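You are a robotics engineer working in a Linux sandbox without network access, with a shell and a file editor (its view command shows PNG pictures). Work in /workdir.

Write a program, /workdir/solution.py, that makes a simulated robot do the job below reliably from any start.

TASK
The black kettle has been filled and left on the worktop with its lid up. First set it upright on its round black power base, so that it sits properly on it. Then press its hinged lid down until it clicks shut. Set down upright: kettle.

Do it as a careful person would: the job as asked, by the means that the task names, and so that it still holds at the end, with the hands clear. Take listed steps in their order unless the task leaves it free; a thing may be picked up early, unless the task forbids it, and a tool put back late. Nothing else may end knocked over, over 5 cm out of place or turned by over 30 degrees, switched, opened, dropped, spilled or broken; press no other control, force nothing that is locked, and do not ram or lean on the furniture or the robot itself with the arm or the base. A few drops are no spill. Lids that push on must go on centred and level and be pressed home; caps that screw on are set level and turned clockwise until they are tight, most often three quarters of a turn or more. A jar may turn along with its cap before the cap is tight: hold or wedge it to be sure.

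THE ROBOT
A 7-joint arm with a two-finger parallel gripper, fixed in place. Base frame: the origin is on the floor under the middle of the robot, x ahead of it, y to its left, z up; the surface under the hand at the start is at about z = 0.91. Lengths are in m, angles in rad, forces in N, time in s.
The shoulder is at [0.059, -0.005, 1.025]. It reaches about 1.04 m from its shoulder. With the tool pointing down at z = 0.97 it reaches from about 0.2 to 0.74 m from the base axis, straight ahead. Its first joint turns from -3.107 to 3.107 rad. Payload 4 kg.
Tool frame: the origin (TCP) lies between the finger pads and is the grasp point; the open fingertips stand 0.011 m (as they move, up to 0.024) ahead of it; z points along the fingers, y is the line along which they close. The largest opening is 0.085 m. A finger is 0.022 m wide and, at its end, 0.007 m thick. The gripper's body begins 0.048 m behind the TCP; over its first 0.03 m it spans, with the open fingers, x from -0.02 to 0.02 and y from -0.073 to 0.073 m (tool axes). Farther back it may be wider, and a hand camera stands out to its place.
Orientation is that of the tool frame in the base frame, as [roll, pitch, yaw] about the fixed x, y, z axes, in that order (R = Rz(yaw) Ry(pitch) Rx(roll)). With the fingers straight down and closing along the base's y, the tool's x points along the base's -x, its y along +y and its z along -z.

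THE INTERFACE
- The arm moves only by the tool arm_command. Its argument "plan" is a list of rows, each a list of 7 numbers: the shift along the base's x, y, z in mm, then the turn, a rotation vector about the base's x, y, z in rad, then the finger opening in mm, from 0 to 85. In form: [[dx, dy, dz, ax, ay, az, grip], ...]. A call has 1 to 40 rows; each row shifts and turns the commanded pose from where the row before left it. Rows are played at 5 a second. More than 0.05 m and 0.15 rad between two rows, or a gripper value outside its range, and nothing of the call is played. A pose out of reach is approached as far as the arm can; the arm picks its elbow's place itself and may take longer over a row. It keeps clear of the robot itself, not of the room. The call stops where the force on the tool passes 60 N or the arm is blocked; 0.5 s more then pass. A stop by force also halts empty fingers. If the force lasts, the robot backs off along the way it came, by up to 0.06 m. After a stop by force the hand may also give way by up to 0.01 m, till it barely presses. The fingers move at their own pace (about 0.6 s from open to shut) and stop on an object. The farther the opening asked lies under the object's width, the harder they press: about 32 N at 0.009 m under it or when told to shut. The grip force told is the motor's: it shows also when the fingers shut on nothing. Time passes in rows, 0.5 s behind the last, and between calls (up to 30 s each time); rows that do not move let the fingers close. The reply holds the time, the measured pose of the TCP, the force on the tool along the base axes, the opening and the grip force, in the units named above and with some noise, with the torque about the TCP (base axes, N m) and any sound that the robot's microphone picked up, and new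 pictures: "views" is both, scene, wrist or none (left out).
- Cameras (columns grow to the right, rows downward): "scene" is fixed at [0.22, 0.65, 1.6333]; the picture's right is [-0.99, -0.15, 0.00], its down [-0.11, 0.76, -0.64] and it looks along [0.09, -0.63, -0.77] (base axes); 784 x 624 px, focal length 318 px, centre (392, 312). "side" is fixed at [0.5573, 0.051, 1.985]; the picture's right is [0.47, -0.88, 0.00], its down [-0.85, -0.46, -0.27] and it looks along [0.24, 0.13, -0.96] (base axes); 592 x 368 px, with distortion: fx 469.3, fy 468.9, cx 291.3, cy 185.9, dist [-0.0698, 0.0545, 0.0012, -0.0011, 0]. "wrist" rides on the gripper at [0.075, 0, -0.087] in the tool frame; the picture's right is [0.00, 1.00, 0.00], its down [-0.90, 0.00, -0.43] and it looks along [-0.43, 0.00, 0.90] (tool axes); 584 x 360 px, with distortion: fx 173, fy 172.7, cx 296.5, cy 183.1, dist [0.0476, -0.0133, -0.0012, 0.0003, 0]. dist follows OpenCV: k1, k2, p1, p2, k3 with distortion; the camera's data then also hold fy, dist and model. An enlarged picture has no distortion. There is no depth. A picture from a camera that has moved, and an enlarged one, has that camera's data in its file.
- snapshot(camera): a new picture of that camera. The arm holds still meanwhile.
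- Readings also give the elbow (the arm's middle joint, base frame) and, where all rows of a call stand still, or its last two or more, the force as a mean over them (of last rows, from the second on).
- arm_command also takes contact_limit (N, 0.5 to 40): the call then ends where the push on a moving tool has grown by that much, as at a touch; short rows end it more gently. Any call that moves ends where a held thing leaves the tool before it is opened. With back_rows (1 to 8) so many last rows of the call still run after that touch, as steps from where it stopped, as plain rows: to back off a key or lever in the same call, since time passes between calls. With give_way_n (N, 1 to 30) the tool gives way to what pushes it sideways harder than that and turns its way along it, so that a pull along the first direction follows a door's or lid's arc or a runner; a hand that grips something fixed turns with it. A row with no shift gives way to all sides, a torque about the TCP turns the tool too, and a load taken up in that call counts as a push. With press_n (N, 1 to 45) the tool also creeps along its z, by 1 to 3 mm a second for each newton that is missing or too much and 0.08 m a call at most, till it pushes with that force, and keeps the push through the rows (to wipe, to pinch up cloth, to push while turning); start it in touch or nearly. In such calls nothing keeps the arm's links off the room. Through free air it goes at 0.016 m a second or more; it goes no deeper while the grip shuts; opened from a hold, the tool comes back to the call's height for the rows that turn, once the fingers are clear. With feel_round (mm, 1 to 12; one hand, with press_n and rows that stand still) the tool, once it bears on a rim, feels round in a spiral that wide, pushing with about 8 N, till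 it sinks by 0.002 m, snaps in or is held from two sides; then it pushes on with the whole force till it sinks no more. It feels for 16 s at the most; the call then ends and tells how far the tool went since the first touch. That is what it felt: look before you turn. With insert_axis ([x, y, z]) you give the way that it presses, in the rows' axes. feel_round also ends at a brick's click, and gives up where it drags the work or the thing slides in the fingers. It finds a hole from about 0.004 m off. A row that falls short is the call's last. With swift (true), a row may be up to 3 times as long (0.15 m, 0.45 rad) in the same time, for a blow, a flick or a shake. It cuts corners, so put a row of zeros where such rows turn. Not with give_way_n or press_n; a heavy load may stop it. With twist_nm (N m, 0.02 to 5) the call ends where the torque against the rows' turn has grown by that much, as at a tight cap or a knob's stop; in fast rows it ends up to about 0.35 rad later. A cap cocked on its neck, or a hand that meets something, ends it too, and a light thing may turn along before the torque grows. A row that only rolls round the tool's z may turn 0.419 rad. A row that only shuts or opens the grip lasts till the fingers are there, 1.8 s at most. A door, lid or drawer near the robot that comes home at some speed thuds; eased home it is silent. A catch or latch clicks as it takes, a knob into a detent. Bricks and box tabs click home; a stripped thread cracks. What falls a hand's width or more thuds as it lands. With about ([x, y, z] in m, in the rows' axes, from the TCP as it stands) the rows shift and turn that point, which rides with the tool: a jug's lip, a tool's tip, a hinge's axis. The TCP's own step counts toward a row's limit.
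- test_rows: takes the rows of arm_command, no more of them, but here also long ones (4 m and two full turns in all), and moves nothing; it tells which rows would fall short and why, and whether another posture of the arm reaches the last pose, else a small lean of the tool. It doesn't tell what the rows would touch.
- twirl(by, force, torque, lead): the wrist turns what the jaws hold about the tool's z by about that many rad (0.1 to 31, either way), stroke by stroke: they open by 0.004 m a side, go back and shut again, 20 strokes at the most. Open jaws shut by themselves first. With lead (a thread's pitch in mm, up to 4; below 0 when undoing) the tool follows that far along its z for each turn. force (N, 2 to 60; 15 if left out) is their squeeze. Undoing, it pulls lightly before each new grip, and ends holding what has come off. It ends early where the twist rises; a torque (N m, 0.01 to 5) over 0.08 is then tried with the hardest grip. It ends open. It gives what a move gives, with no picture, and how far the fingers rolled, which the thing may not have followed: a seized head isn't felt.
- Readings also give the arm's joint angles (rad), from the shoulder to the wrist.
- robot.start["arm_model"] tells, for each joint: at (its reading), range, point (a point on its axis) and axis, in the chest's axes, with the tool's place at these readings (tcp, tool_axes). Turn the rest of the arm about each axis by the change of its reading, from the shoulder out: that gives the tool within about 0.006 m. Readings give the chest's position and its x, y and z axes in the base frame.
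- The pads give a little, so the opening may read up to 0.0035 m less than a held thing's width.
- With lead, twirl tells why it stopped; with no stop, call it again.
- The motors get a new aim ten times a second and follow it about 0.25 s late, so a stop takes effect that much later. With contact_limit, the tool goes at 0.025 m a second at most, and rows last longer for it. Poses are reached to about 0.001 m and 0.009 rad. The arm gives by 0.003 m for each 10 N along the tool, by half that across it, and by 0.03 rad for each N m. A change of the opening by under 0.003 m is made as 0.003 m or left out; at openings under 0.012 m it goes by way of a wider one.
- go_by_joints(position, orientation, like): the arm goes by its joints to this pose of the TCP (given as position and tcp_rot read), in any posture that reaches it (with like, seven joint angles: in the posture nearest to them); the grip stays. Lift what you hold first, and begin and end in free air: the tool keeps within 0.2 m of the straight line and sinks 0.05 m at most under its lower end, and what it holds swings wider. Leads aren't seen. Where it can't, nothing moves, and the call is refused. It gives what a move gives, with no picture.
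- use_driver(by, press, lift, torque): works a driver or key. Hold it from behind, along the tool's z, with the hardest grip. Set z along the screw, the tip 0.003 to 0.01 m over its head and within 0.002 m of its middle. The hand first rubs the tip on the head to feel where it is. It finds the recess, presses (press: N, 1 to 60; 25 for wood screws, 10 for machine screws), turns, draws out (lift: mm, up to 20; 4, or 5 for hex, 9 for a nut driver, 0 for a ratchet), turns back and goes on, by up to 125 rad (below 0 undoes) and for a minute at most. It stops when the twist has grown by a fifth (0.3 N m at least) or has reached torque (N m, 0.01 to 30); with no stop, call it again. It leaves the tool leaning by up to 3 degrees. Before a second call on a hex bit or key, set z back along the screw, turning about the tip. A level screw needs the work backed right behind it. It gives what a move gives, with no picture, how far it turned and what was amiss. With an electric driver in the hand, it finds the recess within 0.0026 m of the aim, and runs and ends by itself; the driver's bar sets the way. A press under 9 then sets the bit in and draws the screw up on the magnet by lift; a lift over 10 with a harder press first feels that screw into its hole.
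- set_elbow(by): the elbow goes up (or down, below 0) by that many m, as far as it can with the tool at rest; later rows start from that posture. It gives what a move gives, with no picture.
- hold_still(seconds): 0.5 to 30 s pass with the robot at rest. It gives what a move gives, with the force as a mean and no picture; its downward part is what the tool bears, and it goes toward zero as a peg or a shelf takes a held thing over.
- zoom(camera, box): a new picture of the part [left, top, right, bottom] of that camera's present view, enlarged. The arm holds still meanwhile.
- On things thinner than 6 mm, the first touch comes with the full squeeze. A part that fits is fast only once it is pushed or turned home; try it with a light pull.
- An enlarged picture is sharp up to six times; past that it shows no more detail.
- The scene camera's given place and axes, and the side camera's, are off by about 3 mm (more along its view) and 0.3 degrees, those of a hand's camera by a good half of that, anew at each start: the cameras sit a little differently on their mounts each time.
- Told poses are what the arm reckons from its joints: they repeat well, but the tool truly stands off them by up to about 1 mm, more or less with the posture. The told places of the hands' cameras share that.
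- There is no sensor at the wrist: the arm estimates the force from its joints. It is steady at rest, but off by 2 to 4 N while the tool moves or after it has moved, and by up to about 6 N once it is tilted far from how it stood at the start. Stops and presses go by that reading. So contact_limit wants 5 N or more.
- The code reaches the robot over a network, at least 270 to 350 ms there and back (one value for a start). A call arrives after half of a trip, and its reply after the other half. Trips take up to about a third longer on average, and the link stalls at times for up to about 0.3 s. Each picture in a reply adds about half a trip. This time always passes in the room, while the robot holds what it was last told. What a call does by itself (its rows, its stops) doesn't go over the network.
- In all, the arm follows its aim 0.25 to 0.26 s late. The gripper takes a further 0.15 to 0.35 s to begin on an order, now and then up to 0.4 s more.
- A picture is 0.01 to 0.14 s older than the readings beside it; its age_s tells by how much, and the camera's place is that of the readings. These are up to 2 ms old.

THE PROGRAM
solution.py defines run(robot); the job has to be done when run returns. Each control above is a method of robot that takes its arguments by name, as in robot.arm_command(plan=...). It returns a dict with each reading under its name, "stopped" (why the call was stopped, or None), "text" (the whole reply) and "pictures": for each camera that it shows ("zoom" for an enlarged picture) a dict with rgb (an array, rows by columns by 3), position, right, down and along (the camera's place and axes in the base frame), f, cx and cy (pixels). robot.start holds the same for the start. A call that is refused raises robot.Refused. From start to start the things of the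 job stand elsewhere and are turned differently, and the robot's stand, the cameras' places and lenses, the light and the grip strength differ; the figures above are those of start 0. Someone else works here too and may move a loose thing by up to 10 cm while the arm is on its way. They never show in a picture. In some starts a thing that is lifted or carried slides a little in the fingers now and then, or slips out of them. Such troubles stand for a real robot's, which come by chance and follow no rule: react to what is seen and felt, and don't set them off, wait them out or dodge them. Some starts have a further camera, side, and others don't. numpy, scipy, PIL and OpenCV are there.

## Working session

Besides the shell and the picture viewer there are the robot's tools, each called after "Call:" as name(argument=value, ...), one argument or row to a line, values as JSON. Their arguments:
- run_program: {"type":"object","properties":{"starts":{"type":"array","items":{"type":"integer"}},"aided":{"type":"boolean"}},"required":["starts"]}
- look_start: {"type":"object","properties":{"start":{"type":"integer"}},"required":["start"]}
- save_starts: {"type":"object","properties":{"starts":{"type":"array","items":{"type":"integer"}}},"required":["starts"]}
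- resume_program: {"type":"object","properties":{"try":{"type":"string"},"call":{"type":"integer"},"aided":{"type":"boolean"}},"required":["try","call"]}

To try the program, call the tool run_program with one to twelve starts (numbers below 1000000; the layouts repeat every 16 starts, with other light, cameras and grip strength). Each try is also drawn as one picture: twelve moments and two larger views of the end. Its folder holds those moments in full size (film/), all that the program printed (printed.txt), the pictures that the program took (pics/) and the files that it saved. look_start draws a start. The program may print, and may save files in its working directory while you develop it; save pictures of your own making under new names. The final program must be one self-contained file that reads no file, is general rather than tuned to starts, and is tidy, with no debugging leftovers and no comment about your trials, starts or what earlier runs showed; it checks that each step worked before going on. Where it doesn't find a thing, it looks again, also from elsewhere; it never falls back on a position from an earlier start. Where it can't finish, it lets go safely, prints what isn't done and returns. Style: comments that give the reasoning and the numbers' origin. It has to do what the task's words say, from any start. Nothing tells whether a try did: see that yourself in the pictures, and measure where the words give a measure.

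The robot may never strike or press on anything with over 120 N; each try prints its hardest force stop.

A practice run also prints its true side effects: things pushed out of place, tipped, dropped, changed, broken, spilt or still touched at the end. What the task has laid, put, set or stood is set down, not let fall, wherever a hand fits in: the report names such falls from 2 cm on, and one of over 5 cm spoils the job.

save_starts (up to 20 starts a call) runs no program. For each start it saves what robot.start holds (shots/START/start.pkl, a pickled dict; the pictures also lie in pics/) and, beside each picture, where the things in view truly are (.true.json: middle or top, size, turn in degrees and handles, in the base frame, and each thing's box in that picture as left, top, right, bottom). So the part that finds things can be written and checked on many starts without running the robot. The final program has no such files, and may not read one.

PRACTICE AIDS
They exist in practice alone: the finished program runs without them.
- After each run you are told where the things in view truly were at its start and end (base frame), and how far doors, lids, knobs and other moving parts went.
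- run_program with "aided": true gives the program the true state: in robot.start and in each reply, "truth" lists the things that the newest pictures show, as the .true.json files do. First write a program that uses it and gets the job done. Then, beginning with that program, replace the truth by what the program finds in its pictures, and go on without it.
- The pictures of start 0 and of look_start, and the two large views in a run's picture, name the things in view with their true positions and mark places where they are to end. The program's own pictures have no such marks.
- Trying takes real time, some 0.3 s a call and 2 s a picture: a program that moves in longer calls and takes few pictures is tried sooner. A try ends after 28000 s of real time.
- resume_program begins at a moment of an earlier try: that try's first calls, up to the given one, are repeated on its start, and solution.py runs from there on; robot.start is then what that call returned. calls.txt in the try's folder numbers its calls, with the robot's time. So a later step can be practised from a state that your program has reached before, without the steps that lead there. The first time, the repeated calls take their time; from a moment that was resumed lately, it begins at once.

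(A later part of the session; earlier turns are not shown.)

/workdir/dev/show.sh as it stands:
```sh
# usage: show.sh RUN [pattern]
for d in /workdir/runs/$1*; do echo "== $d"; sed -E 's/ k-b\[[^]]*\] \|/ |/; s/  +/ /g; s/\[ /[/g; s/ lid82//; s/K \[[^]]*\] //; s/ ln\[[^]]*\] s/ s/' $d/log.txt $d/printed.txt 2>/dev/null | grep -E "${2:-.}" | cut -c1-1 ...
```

```bash
cd /workdir && sh dev/show.sh 039_start109 'route|hold|down|STOP|ready|base' ; sh dev/show.sh 039_start112 'route|hold|down|STOP|base' | head -60
```

```text
== /workdir/runs/039_start109
 22.4 base y158 s0.55 B s0.70 | F[0 0 1] g85.3/0
 22.4 route [-150.0, 145.0, 90.0] [-43.0, 41.0, 90.0] [17.0, 16.0, 90.0] 1.0
 37.0 ready y158 s0.55 B s0.70 | F[2 0 0] g47.3/0 q[-1.2 1. -1.3 1.8 -0.1 0.7 1.7]
 51.5 hold y161 s0.56 B s0.54 k-b[-177 312 37] n100 | F[2 1 -15] g45.6/20 q[-1. 1. -1.4 1.7 0. 0.6 1.8]
 56.0 hold y137 s0.59 B s0.56 k-b[-173 256 31] n100 | F[1 1 -15] g45.2/19 q[-1. 0.8 -1.3 1.9 -0.1 0.2 1.6]
 61.2 hold y119 s0.51 B s0.56 k-b[-163 210 37] n100 | F[0 1 -13] g45.2/18 q[-0.8 0.6 -1.1 1.9 -0.2 -0.1 1.4]
 65.2 hold y104 s0.57 B s0.55 k-b[-161 177 39] n100 | F[1 0 -13] g45.2/18 q[-0.5 0.5 -0.8 1.9 -0.5 -0.2 1.4]
 70.0 hold y90 s0.61 B s0.55 k-b[-155 140 40] n100 | F[1 1 -13] g45.2/18 q[-0.2 0.5 -0.5 1.8 -0.9 -0.3 1.5]
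 73.8 hold y81 s0.55 B s0.57 k-b[-147 119 28] n100 | F[-1 2 -13] g46.9/21 q[-0.3 0.5 -0.5 1.8 -0.8 -0.3 1.6]
 78.6 hold y95 s0.53 B s0.49 k-b[-90 87 29] n72 | F[0 2 -12] g44.5/14 q[-0.5 0.7 -0.7 1.7 -0.5 -0.1 1.6]
 82.2 hold y89 s0.52 B s0.50 k-b[-75 67 27] n63 | F[-1 3 -9] g44.9/16 q[-0.5 0.7 -0.6 1.6 -0.6 -0.1 1.6]
 85.7 hold y89 s0.49 B s0.45 k-b[-50 43 25] n56 | F[-1 2 -10] g44.9/17 q[-0.5 0.8 -0.6 1.4 -0.6 0. 1.6]
 89.1 hold y85 s0.47 B s0.44 k-b[-35 35 28] n57 | F[-2 2 -12] g45.2/17 q[-0.5 0.8 -0.6 1.3 -0.5 0.1 1.6]
 92.7 hold y90 s0.39 B s0.64 k-b[-8 28 28] n61 | F[-4 3 -9] g45.9/18 q[-0.5 0.9 -0.5 1.1 -0.5 0.3 1.6]
 95.7 hold y87 s0.46 B s0.56 k-b[-3 9 31] n64 | F[-4 6 -6] g47.3/29 q[-0.5 0.9 -0.6 1.1 -0.5 0.3 1.7]
 98.3 hold y87 s0.46 B s0.57 k-b[-16 1 32] n64 | F[-8 9 -3] g47.3/29 q[-0.5 0.9 -0.6 1. -0.5 0.3 1.7]
100.9 hold y84 s0.45 B s0.56 k-b[-11 2 31] n64 | F[-15 14 0] g47.9/29 q[-0.5 0.9 -0.5 1. -0.4 0.3 1.6]
 STOP stopped in row 11: the force on the tool changed by as much as was asked; the commanded po
104.6 down y82 s0.45 B s0.56 | F[-4 6 -6] g47.6/28
 STOP stopped in row 4: the held thing left the tool; the commanded pose is now the measured one
131.2 base y87 s0.47 B s0.46 | F[0 3 2] g47.6/0
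145.1 ready y88 s0.55 B s0.46 | F[1 1 2] g0.0/25 q[-0.3 0.4 -0.1 1.5 -1.2 0.2 1.3]
 STOP stopped in row 13: the force on the tool changed by as much as was asked; the commanded po
185.7 base y89 s0.52 B s0.55 | F[-1 2 4] g0.0/25
== /workdir/runs/039_start112
 26.2 base y135 s0.48 B s0.71 | F[-2 1 -3] g85.3/0
 26.2 route [-162.0, 132.0, 105.0] [-46.0, 37.0, 105.0] [16.0, 17.0, 105.0] 1.0
 50.9 hold y142 s0.42 B s0.73 k-b[-32 375 7] n81 | F[0 2 -12] g44.0/21 q[0.2 0.6 -0.1 1.6 -1.6 0.4 2.5]
 54.4 hold y140 s0.48 B s0.75 k-b[-37 366 42] n69 | F[1 2 -15] g44.0/22 q[0.2 0.5 -0.1 1.6 -1.6 0.4 2.5]
 59.0 hold y132 s0.57 B s0.75 k-b[-65 318 48] n86 | F[0 1 -15] g44.0/21 q[0.2 0.5 -0.1 1.8 -1.9 0.4 2.7]
 63.0 hold y124 s0.55 B s0.74 k-b[-94 269 39] n67 | F[0 -1 -14] g44.0/21 q[0.2 0.4 0. 1.9 -2.2 0.5 3. ]
 67.2 hold y118 s0.70 B s0.69 k-b[-120 218 38] n39 | F[1 2 -13] g44.0/22 q[0.4 0.4 0.3 2. -2.3 0.5 3. ]
 71.5 hold y110 s0.65 B s0.51 k-b[-151 169 38] n19 | F[2 0 -14] g44.0/22 q[0.6 0.3 0.6 2.1 -2.4 0.6 3. ]
 75.6 hold y105 s0.60 B s0.63 k-b[-169 136 39] n39 | F[-1 1 -16] g44.0/21 q[0.8 0.4 0.9 2.2 -2.4 0.7 3. ]
 79.5 hold y105 s0.61 B s0.64 k-b[-137 111 26] n36 | F[-2 0 -14] g44.0/22 q[0.8 0.5 1. 2.1 -2.3 0.8 2.8]
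 83.8 hold y107 s0.55 B s0.59 k-b[-107 86 25] n32 | F[-2 0 -15] g42.9/18 q[0.6 0.5 1. 2. -2.2 0.8 2.7]
 87.3 hold y106 s0.61 B s0.48 k-b[-78 61 27] n27 | F[-3 1 -13] g42.9/18 q[0.6 0.6 0.9 2. -2.2 0.9 2.7]
 91.6 hold y106 s0.65 B s0.51 k-b[-47 36 28] n24 | F[-1 -1 -14] g42.9/18 q[0.5 0.6 0.9 1.8 -2.1 0.9 2.6]
 95.1 hold y106 s0.61 B s0.68 k-b[-13 29 27] n46 | F[-2 1 -14] g42.9/18 q[0.4 0.7 0.9 1.7 -2.1 0.9 2.5]
 98.7 hold y104 s0.72 B s0.70 k-b[12 19 27] n45 | F[-3 1 -14] g42.9/18 q[0.4 0.8 0.9 1.6 -2.1 0.9 2.4]
101.8 hold y109 s0.64 B s0.73 k-b[11 4 26] n53 | F[-1 1 -15] g43.2/19 q[0.3 0.7 0.9 1.7 -2.1 1. 2.5]
105.3 hold y110 s0.65 B s0.70 k-b[1 3 26] n59 | F[1 1 -12] g43.2/18 q[0.3 0.7 0.9 1.7 -2. 0.9 2.5]
 STOP stopped in row 9: the force on the tool changed by as much as was asked; the commanded pos
108.7 down y110 s0.65 B s0.70 | F[-1 2 -8] g43.2/19
134.1 base y105 s0.57 B s0.68 | F[-2 0 -2] g46.7/0
134.1 route [-162.0, 133.0, 105.0] [-46.0, 38.0, 105.0] 0.0
164.0 hold y102 s0.38 B s0.68 k-b[-7 8 21] n52 | F[0 0 -14] g43.2/21 q[-0.2 0.6 0. 1.7 -2. 0.5 2.8]
167.1 hold y106 s0.65 B s0.71 k-b[4 5 50] n56 | F[0 1 -13] g43.5/22 q[-0.2 0.6 0. 1.5 -1.5 0.4 2.4]
171.6 hold y102 s0.67 B s0.51 k-b[-52 41 40] n17 | F[0 1 -14] g43.5/21 q[-0.1 0.5 -0.1 1.7 -1.9 0.3 2.7]
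175.9 hold y103 s0.64 B s0.54 k-b[-94 78 39] n30 | F[-1 2 -15] g43.5/22 q[-0. 0.4 -0. 1.9 -2.2 0.3 2.9]
180.2 hold y105 s0.66 B s0.67 k-b[-136 112 30] n36 | F[0 2 -15] g43.2/19 q[0.3 0.3 0.3 2. -2.3 0.4 2.9]
184.2 hold y105 s0.61 B s0.69 k-b[-164 135 40] n38 | F[-1 -2 -14] g43.2/20 q[0.4 0.3 0.4 2.1 -2.3 0.4 3. ]
 STOP stopped in row 25: the force on the tool changed by as much as was asked; the commanded po
190.7 down y106 s0.61 B s0.69 | F[1 2 -10] g43.2/20
210.0 base y104 s0.49 B s0.53 | F[0 1 -1] g48.9/0
210.0 route [-162.0, 133.0, 105.0] [-46.0, 38.0, 105.0] [16.0, 17.0, 105.0] 1.0
233.1 hold y105 s0.20 B s0.41 k-b[-163 136 36] n38 | F[-1 2 -12] g44.3/24 q[2.5 -0.4 2.2 2.1 -0.6 -0.4 1.4]
236.4 hold y105 s0.20 B s0.42 k-b[-163 134 39] n39 | F[1 2 -13] g44.3/24 q[2.4 -0.4 2.1 2.1 -0.5 -0.4 1.4]
 STOP stopped in row 17: the force on the tool changed by as much as was asked; the commanded po
241.2 down y105 s0.20 B s0.42 | F[0 1 -10] g44.0/22
259.8 base y115 s0.51 B s0.52 | F[-2 3 1] g46.4/0
259.8 route [-162.0, 133.0, 105.0] [-46.0, 38.0, 105.0] [16.0, 17.0, 105.0] 1.0
284.9 hold y115 s0.58 B s0.62 k-b[-146 137 41] n30 | F[-1 0 -16] g43.5/20 q[0.2 0.3 0.3 2.1 -2. 0.5 2.9]
288.7 hold y106 s0.58 B s0.71 k-b[-164 134 40] n38 | F[-1 2 -13] g43.5/20 q[0.4 0.3 0.4 2.1 -2.4 0.4 3. ]
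292.4 hold y106 s0.62 B s0.65 k-b[-134 108 28] n37 | F[-1 1 -13] g43.5/21 q[0.4 0.4 0.5 2.1 -2.2 0.5 2.9]
295.9 hold y106 s0.61 B s0.61 k-b[-105 85 28] n32 | F[0 2 -13] g43.5/20 q[0.3 0.4 0.5 2. -2.1 0.6 2.7]
299.5 hold y106 s0.66 B s0.51 k-b[-75 62 26] n28 | F[1 3 -13] g43.5/21 q[0.3 0.5 0.5 1.9 -2. 0.6 2.6]
303.8 hold y105 s0.66 B s0.56 k-b[-47 39 27] n19 | F[-3 2 -16] g43.5/21 q[0.2 0.5 0.5 1.8 -1.9 0.6 2.5]
307.4 hold y106 s0.68 B s0.49 k-b[-13 27 27] n39 | F[-2 2 -14] g43.5/20 q[0.2 0.6 0.5 1.6 -1.8 0.6 2.4]
310.9 hold y103 s0.63 B s0.71 k-b[10 15 29] n48 | F[0 1 -14] g43.5/21 q[0.1 0.7 0.5 1.5 -1.7 0.6 2.3]
313.8 hold y109 s0.66 B s0.72 k-b[10 2 26] n57 | F[0 3 -13] g43.5/21 q[0.1 0.7 0.5 1.6 -1.8 0.7 2.4]
316.7 hold y111 s0.71 B s0.72 k-b[4 2 26] n59 | F[0 2 -13] g43.5/20 q[0.1 0.6 0.5 1.6 -1.7 0.7 2.4]
 STOP stopped in row 9: the force on the tool changed by as much as was asked; the commanded pos
320.2 down y111 s0.71 B s0.72 | F[-3 3 -8] g43.5/19
344.6 base y110 s0.57 B s0.70 | F[-2 1 0] g45.9/0
 STOP stopped in row 12: the force on the tool changed by as much as was asked; the commanded po
401.9 base y109 s0.59 B s0.67 | F[-1 0 -1] g0.0/32
```

```bash
cd /workdir && for f in runs/03[4-9]*/log.txt; do awk -v f=$(basename $(dirname $f)) '/swing/{n++; if ($NF<1.225 && n>1) print f, $0}' $f; done | sed -E 's/ +/ /g; s/\[ /[/g; s/far top//' | cut -c1-130 | head -50; cat runs/03[4-9]*/log.txt | grep -c swing
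```

```text
034_start21 swing [-1.1 0.1 0.1 1.4 -0.2 0.8 0.2] [-2.3 0.6 -1.8 1.5 -0.1 0.9 1. ]  1.47 low 1.14
034_start21 swing [-1.3 0. -0.1 1.6 -0.3 0.4 0.4] [-0.3 0.3 0. 1.3 0.9 1.3 -1.3]  1.46 low 1.20
034_start21 swing [-2.4 0.8 -1.7 1.4 0.3 0.8 0.5] [-1.4 0. -0.2 1.6 -0.3 0.4 0.4]  1.43 low 1.16
034_start21 swing [-1.4 0. -0.2 1.6 -0.3 0.4 0.4] [-0.3 0.3 0. 1.3 0.9 1.3 -1.3]  1.46 low 1.20
034_start27 swing [-0.1 -0.2 0. 1.7 -0. 0.8 0. ] [-0.4 0.4 -0.1 1.1 -1. 1.7 1.8]  1.47 low 1.22
034_start27 swing [-0.4 0.1 0.1 1.4 -1. 1.1 1.6] [-0.1 -0.3 0. 1.9 -0. 0.5 0.1]  1.44 low 1.22
034_start27 swing [-0.1 -0.3 0. 1.9 -0. 0.5 0.1] [0.7 0.1 -0.1 1.5 1. 1.4 -1.4]  1.46 low 1.21
034_start27 swing [-0.1 -0.3 0. 1.9 -0. 0.5 0. ] [0.6 0.1 -0.2 1.5 1. 1.4 -1.4]  1.46 low 1.21
034_start28 swing [-0. -0.3 0. 1.8 0. 0.8 0. ] [-0.4 0.3 -0.1 1.3 -1. 1.8 1.9]  1.46 low 1.21
034_start28 swing [-0. -0.4 0. 1.9 0. 0.5 0. ] [0.8 -0.1 -0.1 1.6 0.9 1.4 -1.4]  1.44 low 1.21
034_start28 swing [-0. -0.4 0. 2. 0. 0.5 -0. ] [0.8 -0.1 -0.1 1.6 0.9 1.4 -1.4]  1.44 low 1.21
034_start31 swing [-0.2 -0.2 0. 1.7 -0.1 0.8 0.1] [0.9 0.4 -0. 1.1 1. 1.5 -1.2]  1.47 low 1.21
034_start31 swing [-0.2 -0.3 -0. 1.9 -0.1 0.5 0.1] [0.6 0. -0.2 1.5 1. 1.4 -1.4]  1.44 low 1.20
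034_start31 swing [-0.2 -0.3 0. 1.9 -0.1 0.5 0.1] [0.5 0. -0.2 1.5 1. 1.4 -1.4]  1.44 low 1.20
035_start18 swing [-0.1 -0.3 0. 1.9 -0. 0.5 0.1] [0.6 0. -0.1 1.5 1. 1.4 -1.4]  1.44 low 1.21
035_start18 swing [-0.1 -0.3 0.1 1.9 -0. 0.5 0.1] [0.5 0. -0.2 1.5 1. 1.4 -1.4]  1.44 low 1.21
035_start29 swing [-0. -0.4 0. 2.2 -0. 0. 0. ] [-1.1 0.7 -1.5 1.2 -0.2 1.3 1.4]  1.44 low 1.11
035_start29 swing [-1.4 0.9 -2. 1.4 0.8 1. 0.4] [-0.2 -0.4 0.1 2.2 -0.1 0. 0.1]  1.45 low 1.07
035_start29 swing [-0.3 -0.1 0. 1.7 -0.1 0.4 0.1] [0.5 0.3 -0. 1.3 1. 1.3 -1.4]  1.45 low 1.20
035_start29 swing [-1.5 0.5 -0.8 1.2 -0.8 1.3 1.5] [-0.3 -0.1 -0. 1.7 -0.1 0.4 0.2]  1.43 low 1.18
035_start29 swing [-0.3 -0.1 -0. 1.7 -0.1 0.4 0.2] [0.5 0.3 -0. 1.3 1. 1.3 -1.4]  1.45 low 1.20
035_start30 swing [-1.3 0.9 -2. 1.2 0.6 1.1 0.6] [-0.1 -0.4 0.1 2.2 -0.2 0. 0.2]  1.45 low 1.08
035_start30 swing [-0.2 -0.3 0. 1.9 -0.1 0.5 0.1] [0.7 0.1 -0. 1.5 1. 1.4 -1.4]  1.46 low 1.21
035_start30 swing [-0.2 -0.3 0.1 1.8 -0. 0.5 0.1] [0.5 0.1 -0.2 1.5 1. 1.4 -1.4]  1.46 low 1.21
035_start37 swing [-1.2 0.1 0. 1.4 -0.2 0.8 0.2] [-2.3 0.6 -1.8 1.5 -0.1 0.9 1. ]  1.47 low 1.14
035_start37 swing [-1.3 -0.1 -0.1 1.8 -0.4 0.5 0.5] [-0.3 0.3 0. 1.3 0.9 1.3 -1.3]  1.45 low 1.20
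035_start37 swing [-0.3 0.3 0. 1.3 0.9 1.3 -1.3] [-2.2 0.6 -1.8 1.5 0.7 0.7 0.1]  1.45 low 1.12
035_start37 swing [-1.2 0.1 -0. 1.4 -0.2 0.8 0.2] [-2.1 0.6 -1.9 1.6 1. 0.8 -0.2]  1.47 low 1.14
035_start37 swing [-1. 0. 0.2 1.6 -0.4 0.4 0.4] [-0.3 0.3 0.1 1.3 0.9 1.2 -1.3]  1.46 low 1.20
035_start37 swing [-2.4 0.7 -1.7 1.3 0.2 0.8 0.6] [-1.3 0. -0.1 1.6 -0.3 0.4 0.4]  1.43 low 1.15
035_start37 swing [-1.3 0. -0.1 1.6 -0.3 0.4 0.4] [-0.3 0.3 0. 1.3 0.9 1.3 -1.3]  1.46 low 1.20
036_start32 swing [-0.4 0.2 0.2 1.4 -1.1 1.2 1.6] [-0.2 -0.2 0. 1.8 -0.1 0.4 0.1]  1.44 low 1.22
036_start32 swing [-0.2 -0.2 0. 1.8 -0.1 0.4 0.1] [0.7 0.1 -0. 1.4 1. 1.4 -1.4]  1.46 low 1.21
036_start32 swing [0.7 0.1 -0. 1.4 1. 1.4 -1.4] [-0.5 0.1 0.1 1.5 -1.1 1. 1.7]  1.46 low 1.13
036_start32 swing [-0.2 -0.2 0. 1.8 -0.1 0.4 0.1] [0.7 0.1 -0. 1.4 1. 1.4 -1.4]  1.46 low 1.21
036_start32 swing [-0.1 -0.2 0. 1.8 -0. 0.4 0.1] [0.7 0.1 -0. 1.4 1. 1.4 -1.4]  1.46 low 1.21
036_start35 swing [-0.1 -0.2 0. 1.7 -0. 0.8 0. ] [-0.2 0.4 -0. 1.1 -1. 1.5 1.7]  1.47 low 1.22
036_start35 swing [-0.1 -0.3 0. 1.9 -0. 0.5 0. ] [0.6 0. -0.2 1.5 1. 1.4 -1.4]  1.44 low 1.21
036_start35 swing [-0.1 -0.3 0.1 1.9 0. 0.5 0. ] [0.6 0. -0.2 1.5 1. 1.4 -1.4]  1.44 low 1.21
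036_start39 swing [-0. -0.4 0. 2.2 -0. 0. 0. ] [-1.3 0.6 -1.6 1.3 -0.3 1.3 1.4]  1.44 low 1.10
036_start39 swing [-0.2 -0.1 0. 1.7 -0.1 0.4 0.1] [0.6 0.2 -0. 1.3 1. 1.4 -1.4]  1.46 low 1.21
036_start39 swing [-1.7 0.6 -1.7 1.6 0.1 0.6 0.5] [-0.1 -0.4 0.1 2.2 -0.1 0. 0.2]  1.43 low 1.11
036_start39 swing [-0.2 -0.1 -0. 1.7 -0.1 0.4 0.1] [0.6 0.2 -0. 1.3 1. 1.4 -1.4]  1.46 low 1.21
036_start40 swing [0.1 -0.4 -0.1 2.2 -0. 0. -0. ] [-0.5 0.6 -1.9 1.6 1.5 1.2 -0.9]  1.45 low 1.08
036_start40 swing [-0.4 0.5 -1.8 1.6 1.5 1.3 -1.1] [0.2 -0.4 -0.1 2.2 0.1 0. -0.1]  1.44 low 1.10
036_start40 swing [0.1 -0.4 -0. 2.2 -0. 0. -0. ] [-0.8 0.6 -1.9 1.6 1.3 1. -0.6]  1.44 low 1.09
036_start40 swing [-0.1 -0.2 0. 1.8 -0.1 0.4 0.1] [0.6 0.2 -0.1 1.4 1. 1.4 -1.4]  1.46 low 1.21
036_start40 swing [-0.1 -0.2 0. 1.8 -0. 0.4 0.1] [0.6 0.2 -0.1 1.4 1. 1.4 -1.4]  1.46 low 1.21
036_start41 swing [-0. -0.4 0. 2.2 -0. 0. 0. ] [-1.6 0.6 -1.8 1.5 -0.4 1.3 1.4]  1.44 low 1.07
036_start41 swing [-0.2 -0.2 0. 1.8 -0.1 0.5 0.1] [0.6 0.1 -0. 1.4 1. 1.4 -1.4]  1.46 low 1.21
428
```

```bash
cd /workdir && awk '$2>94 && $2<120' runs/038_start105/calls.txt; ls runs/038_start105/film; cat dev/s1.py
```

```text
44 95.4 s go_by_joints
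45 95.7 s zoom
46 96.2 s zoom
47 99.8 s go_by_joints
48 100.3 s snapshot
49 100.8 s snapshot
50 101.6 s zoom
51 102.1 s zoom
52 105.7 s go_by_joints
53 112.9 s go_by_joints
54 115.9 s arm_command
55 116.3 s zoom
56 116.8 s zoom
00_0s.png
01_25s.png
02_42s.png
03_62s.png
04_75s.png
05_101s.png
06_127s.png
07_156s.png
08_184s.png
09_219s.png
10_277s.png
11_302s.png
from h import *
D=load(sys.argv[1]); t0,t1=float(sys.argv[2]),float(sys.argv[3]); nc=int(sys.argv[4]) if len(sys.argv)>4 else 4
S=[d for d in D if t0<=d['time']<=t1]
mosaic([d['pic']['rgb'][:,:,::-1].copy() for d in S],nc,labels=['%s %.0f'%(d['cam'],d['time']) for d in S])
```

```bash
cd /workdir && cat > solution.py <<'E'
def run(robot):
    print(robot.start['position'], robot.start['joint angles'])
    robot.snapshot(camera='scene')
E
```

```text
(no output)
```

Call:
resume_program(
  try="038_start105",
  call=53,
)

```text
start 105: the program ran to its end; ended at 113 s after 1 calls; force stops 0; side effects: none; picture: runs/040_start105/film.png
truly, at the start (base frame, m): kettle middle [0.615, 0.059, 1.008], turned -59.0 degrees; kettle base top [0.845, -0.165, 0.927], turned -50.0 degrees; kettle lid middle [0.627, 0.04, 1.166], turned to 81.9 degrees (shut 0.0, open 82.0); hob power key middle [0.332, -0.098, 0.916], slid to -0.0 (shut 0.0, open 0.002); hob minus key middle [0.303, -0.127, 0.916], slid to -0.0 (shut 0.0, open 0.002); kettle switch middle [0.545, -0.012, 0.932], turned to -0.0 degrees (shut 0.0, open 14.0); hob plus key middle [0.275, -0.155, 0.916], slid to -0.0 (shut 0.0, open 0.002); hob one zone key middle [0.233, -0.197, 0.916], slid to -0.0 (shut 0.0, open 0.002); pan lid middle [0.403, -0.304, 1.021], turned -135.0 degrees; hob two zone key middle [0.204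, -0.226, 0.916], slid to -0.0 (shut 0.0, open 0.002); saucepan middle [0.387, -0.357, 0.967], turned -107.0 degrees; dryer dial middle [0.336, -0.079, 0.762], turned to 0.0 degrees (shut 0.0, open 300.0); hob three zone key middle [0.176, -0.254, 0.916], slid to -0.0 (shut 0.0, open 0.002); hob four zone key middle [0.148, -0.282, 0.916], slid to -0.0 (shut 0.0, open 0.002); pan lid middle [0.608, -0.361, 1.031], turned -135.0 degrees
truly, at the end (base frame, m): kettle middle [0.54, 0.108, 1.008], turned 166.0 degrees; kettle base top [0.845, -0.165, 0.927], turned -50.0 degrees; kettle lid middle [0.519, 0.112, 1.166], turned to 81.7 degrees (shut 0.0, open 82.0); kettle switch middle [0.54, 0.207, 0.932], turned to 0.0 degrees (shut 0.0, open 14.0); hob power key middle [0.332, -0.098, 0.916], slid to -0.0 (shut 0.0, open 0.002); hob minus key middle [0.303, -0.127, 0.916], slid to -0.0 (shut 0.0, open 0.002); pan lid middle [0.403, -0.304, 1.021], turned -135.0 degrees; hob plus key middle [0.275, -0.155, 0.916], slid to -0.0 (shut 0.0, open 0.002)
truly, parts that move: kettle lid turns from 0 (shut) to 82 (open) degrees: 81.9 at the start, 81.7 to 81.9 on the way, 81.7 at the end; hob power key slides from 0 (shut) to 2 (open) mm: -0 at the start, -0 to -0 on the way, -0 at the end; hob minus key slides from 0 (shut) to 2 (open) mm: -0 at the start, -0 to -0 on the way, -0 at the end; kettle switch turns from 0 (shut) to 14 (open) degrees: -0 at the start, -0 to -0 on the way, 0 at the end; hob plus key slides from 0 (shut) to 2 (open) mm: -0 at the start, -0 to -0 on the way, -0 at the end; hob one zone key slides from 0 (shut) to 2 (open) mm: -0 at the start, -0 to -0 on the way, -0 at the end; hob two zone key slides from 0 (shut) to 2 (open) mm: -0 at the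 start, -0 to -0 on the way, -0 at the end; dryer dial turns from 0 (shut) to 300 (open) degrees: 0 at the start, 0 to 0 on the way, 0 at the end
[0.4372, 0.0477, 1.28] [-1.686, 0.604, -1.847, 1.539, -0.33, 1.23, 1.386]
```

Call:
resume_program(
  try="038_start105",
  call=54,
)

```text
start 105: the program ran to its end; ended at 119 s after 1 calls; force stops 0; side effects: none; picture: runs/041_start105/film.png
truly, at the start (base frame, m): kettle middle [0.615, 0.059, 1.008], turned -59.0 degrees; kettle base top [0.845, -0.165, 0.927], turned -50.0 degrees; kettle lid middle [0.627, 0.04, 1.166], turned to 81.9 degrees (shut 0.0, open 82.0); hob power key middle [0.332, -0.098, 0.916], slid to -0.0 (shut 0.0, open 0.002); hob minus key middle [0.303, -0.127, 0.916], slid to -0.0 (shut 0.0, open 0.002); kettle switch middle [0.545, -0.012, 0.932], turned to -0.0 degrees (shut 0.0, open 14.0); hob plus key middle [0.275, -0.155, 0.916], slid to -0.0 (shut 0.0, open 0.002); hob one zone key middle [0.233, -0.197, 0.916], slid to -0.0 (shut 0.0, open 0.002); pan lid middle [0.403, -0.304, 1.021], turned -135.0 degrees; hob two zone key middle [0.204, -0.226, 0.916], slid to -0.0 (shut 0.0, open 0.002); saucepan middle [0.387, -0.357, 0.967], turned -107.0 degrees; dryer dial middle [0.336, -0.079, 0.762], turned to 0.0 degrees (shut 0.0, open 300.0); hob three zone key middle [0.176, -0.254, 0.916], slid to -0.0 (shut 0.0, open 0.002); hob four zone key middle [0.148, -0.282, 0.916], slid to -0.0 (shut 0.0, open 0.002); pan lid middle [0.608, -0.361, 1.031], turned -135.0 degrees
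truly, at the end (base frame, m): kettle middle [0.535, 0.11, 1.008], turned 161.0 degrees; kettle base top [0.845, -0.165, 0.927], turned -50.0 degrees; kettle lid middle [0.514, 0.116, 1.166], turned to 82.0 degrees (shut 0.0, open 82.0); hob power key middle [0.332, -0.098, 0.916], slid to -0.0 (shut 0.0, open 0.002); kettle switch middle [0.544, 0.209, 0.932], turned to 0.0 degrees (shut 0.0, open 14.0); hob minus key middle [0.303, -0.127, 0.916], slid to -0.0 (shut 0.0, open 0.002); hob plus key middle [0.275, -0.155, 0.916], slid to -0.0 (shut 0.0, open 0.002); dryer dial middle [0.336, -0.079, 0.762], turned to 0.0 degrees (shut 0.0, open 300.0); dryer water tank middle [0.636, 0.06, 0.762], slid to 0.0 (shut 0.0, open 0.26); pan lid middle [0.403, -0.304, 1.021], turned -135.0 degrees; hob two zone key middle [0.204, -0.226, 0.916], slid to -0.0 (shut 0.0, open 0.002); saucepan middle [0.387, -0.357, 0.967], turned -107.0 degrees; hob three zone key middle [0.176, -0.254, 0.916], slid to -0.0 (shut 0.0, open 0.002); hob four zone key middle [0.148, -0.282, 0.916], slid to -0.0 (shut 0.0, open 0.002); pan lid middle [0.608, -0.361, 1.031], turned -135.0 degrees; stew pan middle [0.608, -0.361, 0.964], turned -135.0 degrees
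truly, parts that move: kettle lid turns from 0 (shut) to 82 (open) degrees: 81.9 at the start, 81.9 to 82 on the way, 82 at the end; hob power key slides from 0 (shut) to 2 (open) mm: -0 at the start, -0 to -0 on the way, -0 at the end; hob minus key slides from 0 (shut) to 2 (open) mm: -0 at the start, -0 to -0 on the way, -0 at the end; kettle switch turns from 0 (shut) to 14 (open) degrees: -0 at the start, -0 to -0 on the way, 0 at the end; hob plus key slides from 0 (shut) to 2 (open) mm: -0 at the start, -0 to -0 on the way, -0 at the end; hob one zone key slides from 0 (shut) to 2 (open) mm: -0 at the start, -0 to -0 on the way, -0 at the end; hob two zone key slides from 0 (shut) to 2 (open) mm: -0 at the start, -0 to -0 on the way, -0 at the end; dryer dial turns from 0 (shut) to 300 (open) degrees: 0 at the start, 0 to 0 on the way, 0 at the end
[0.427, 0.0465, 1.0087] [-1.443, 1.0, -1.459, 2.016, -0.07, 0.806, 1.782]
```

```bash
cd /workdir/dev && python3 s1.py 038_start105 94 117 4
```

```text
(no output)
```

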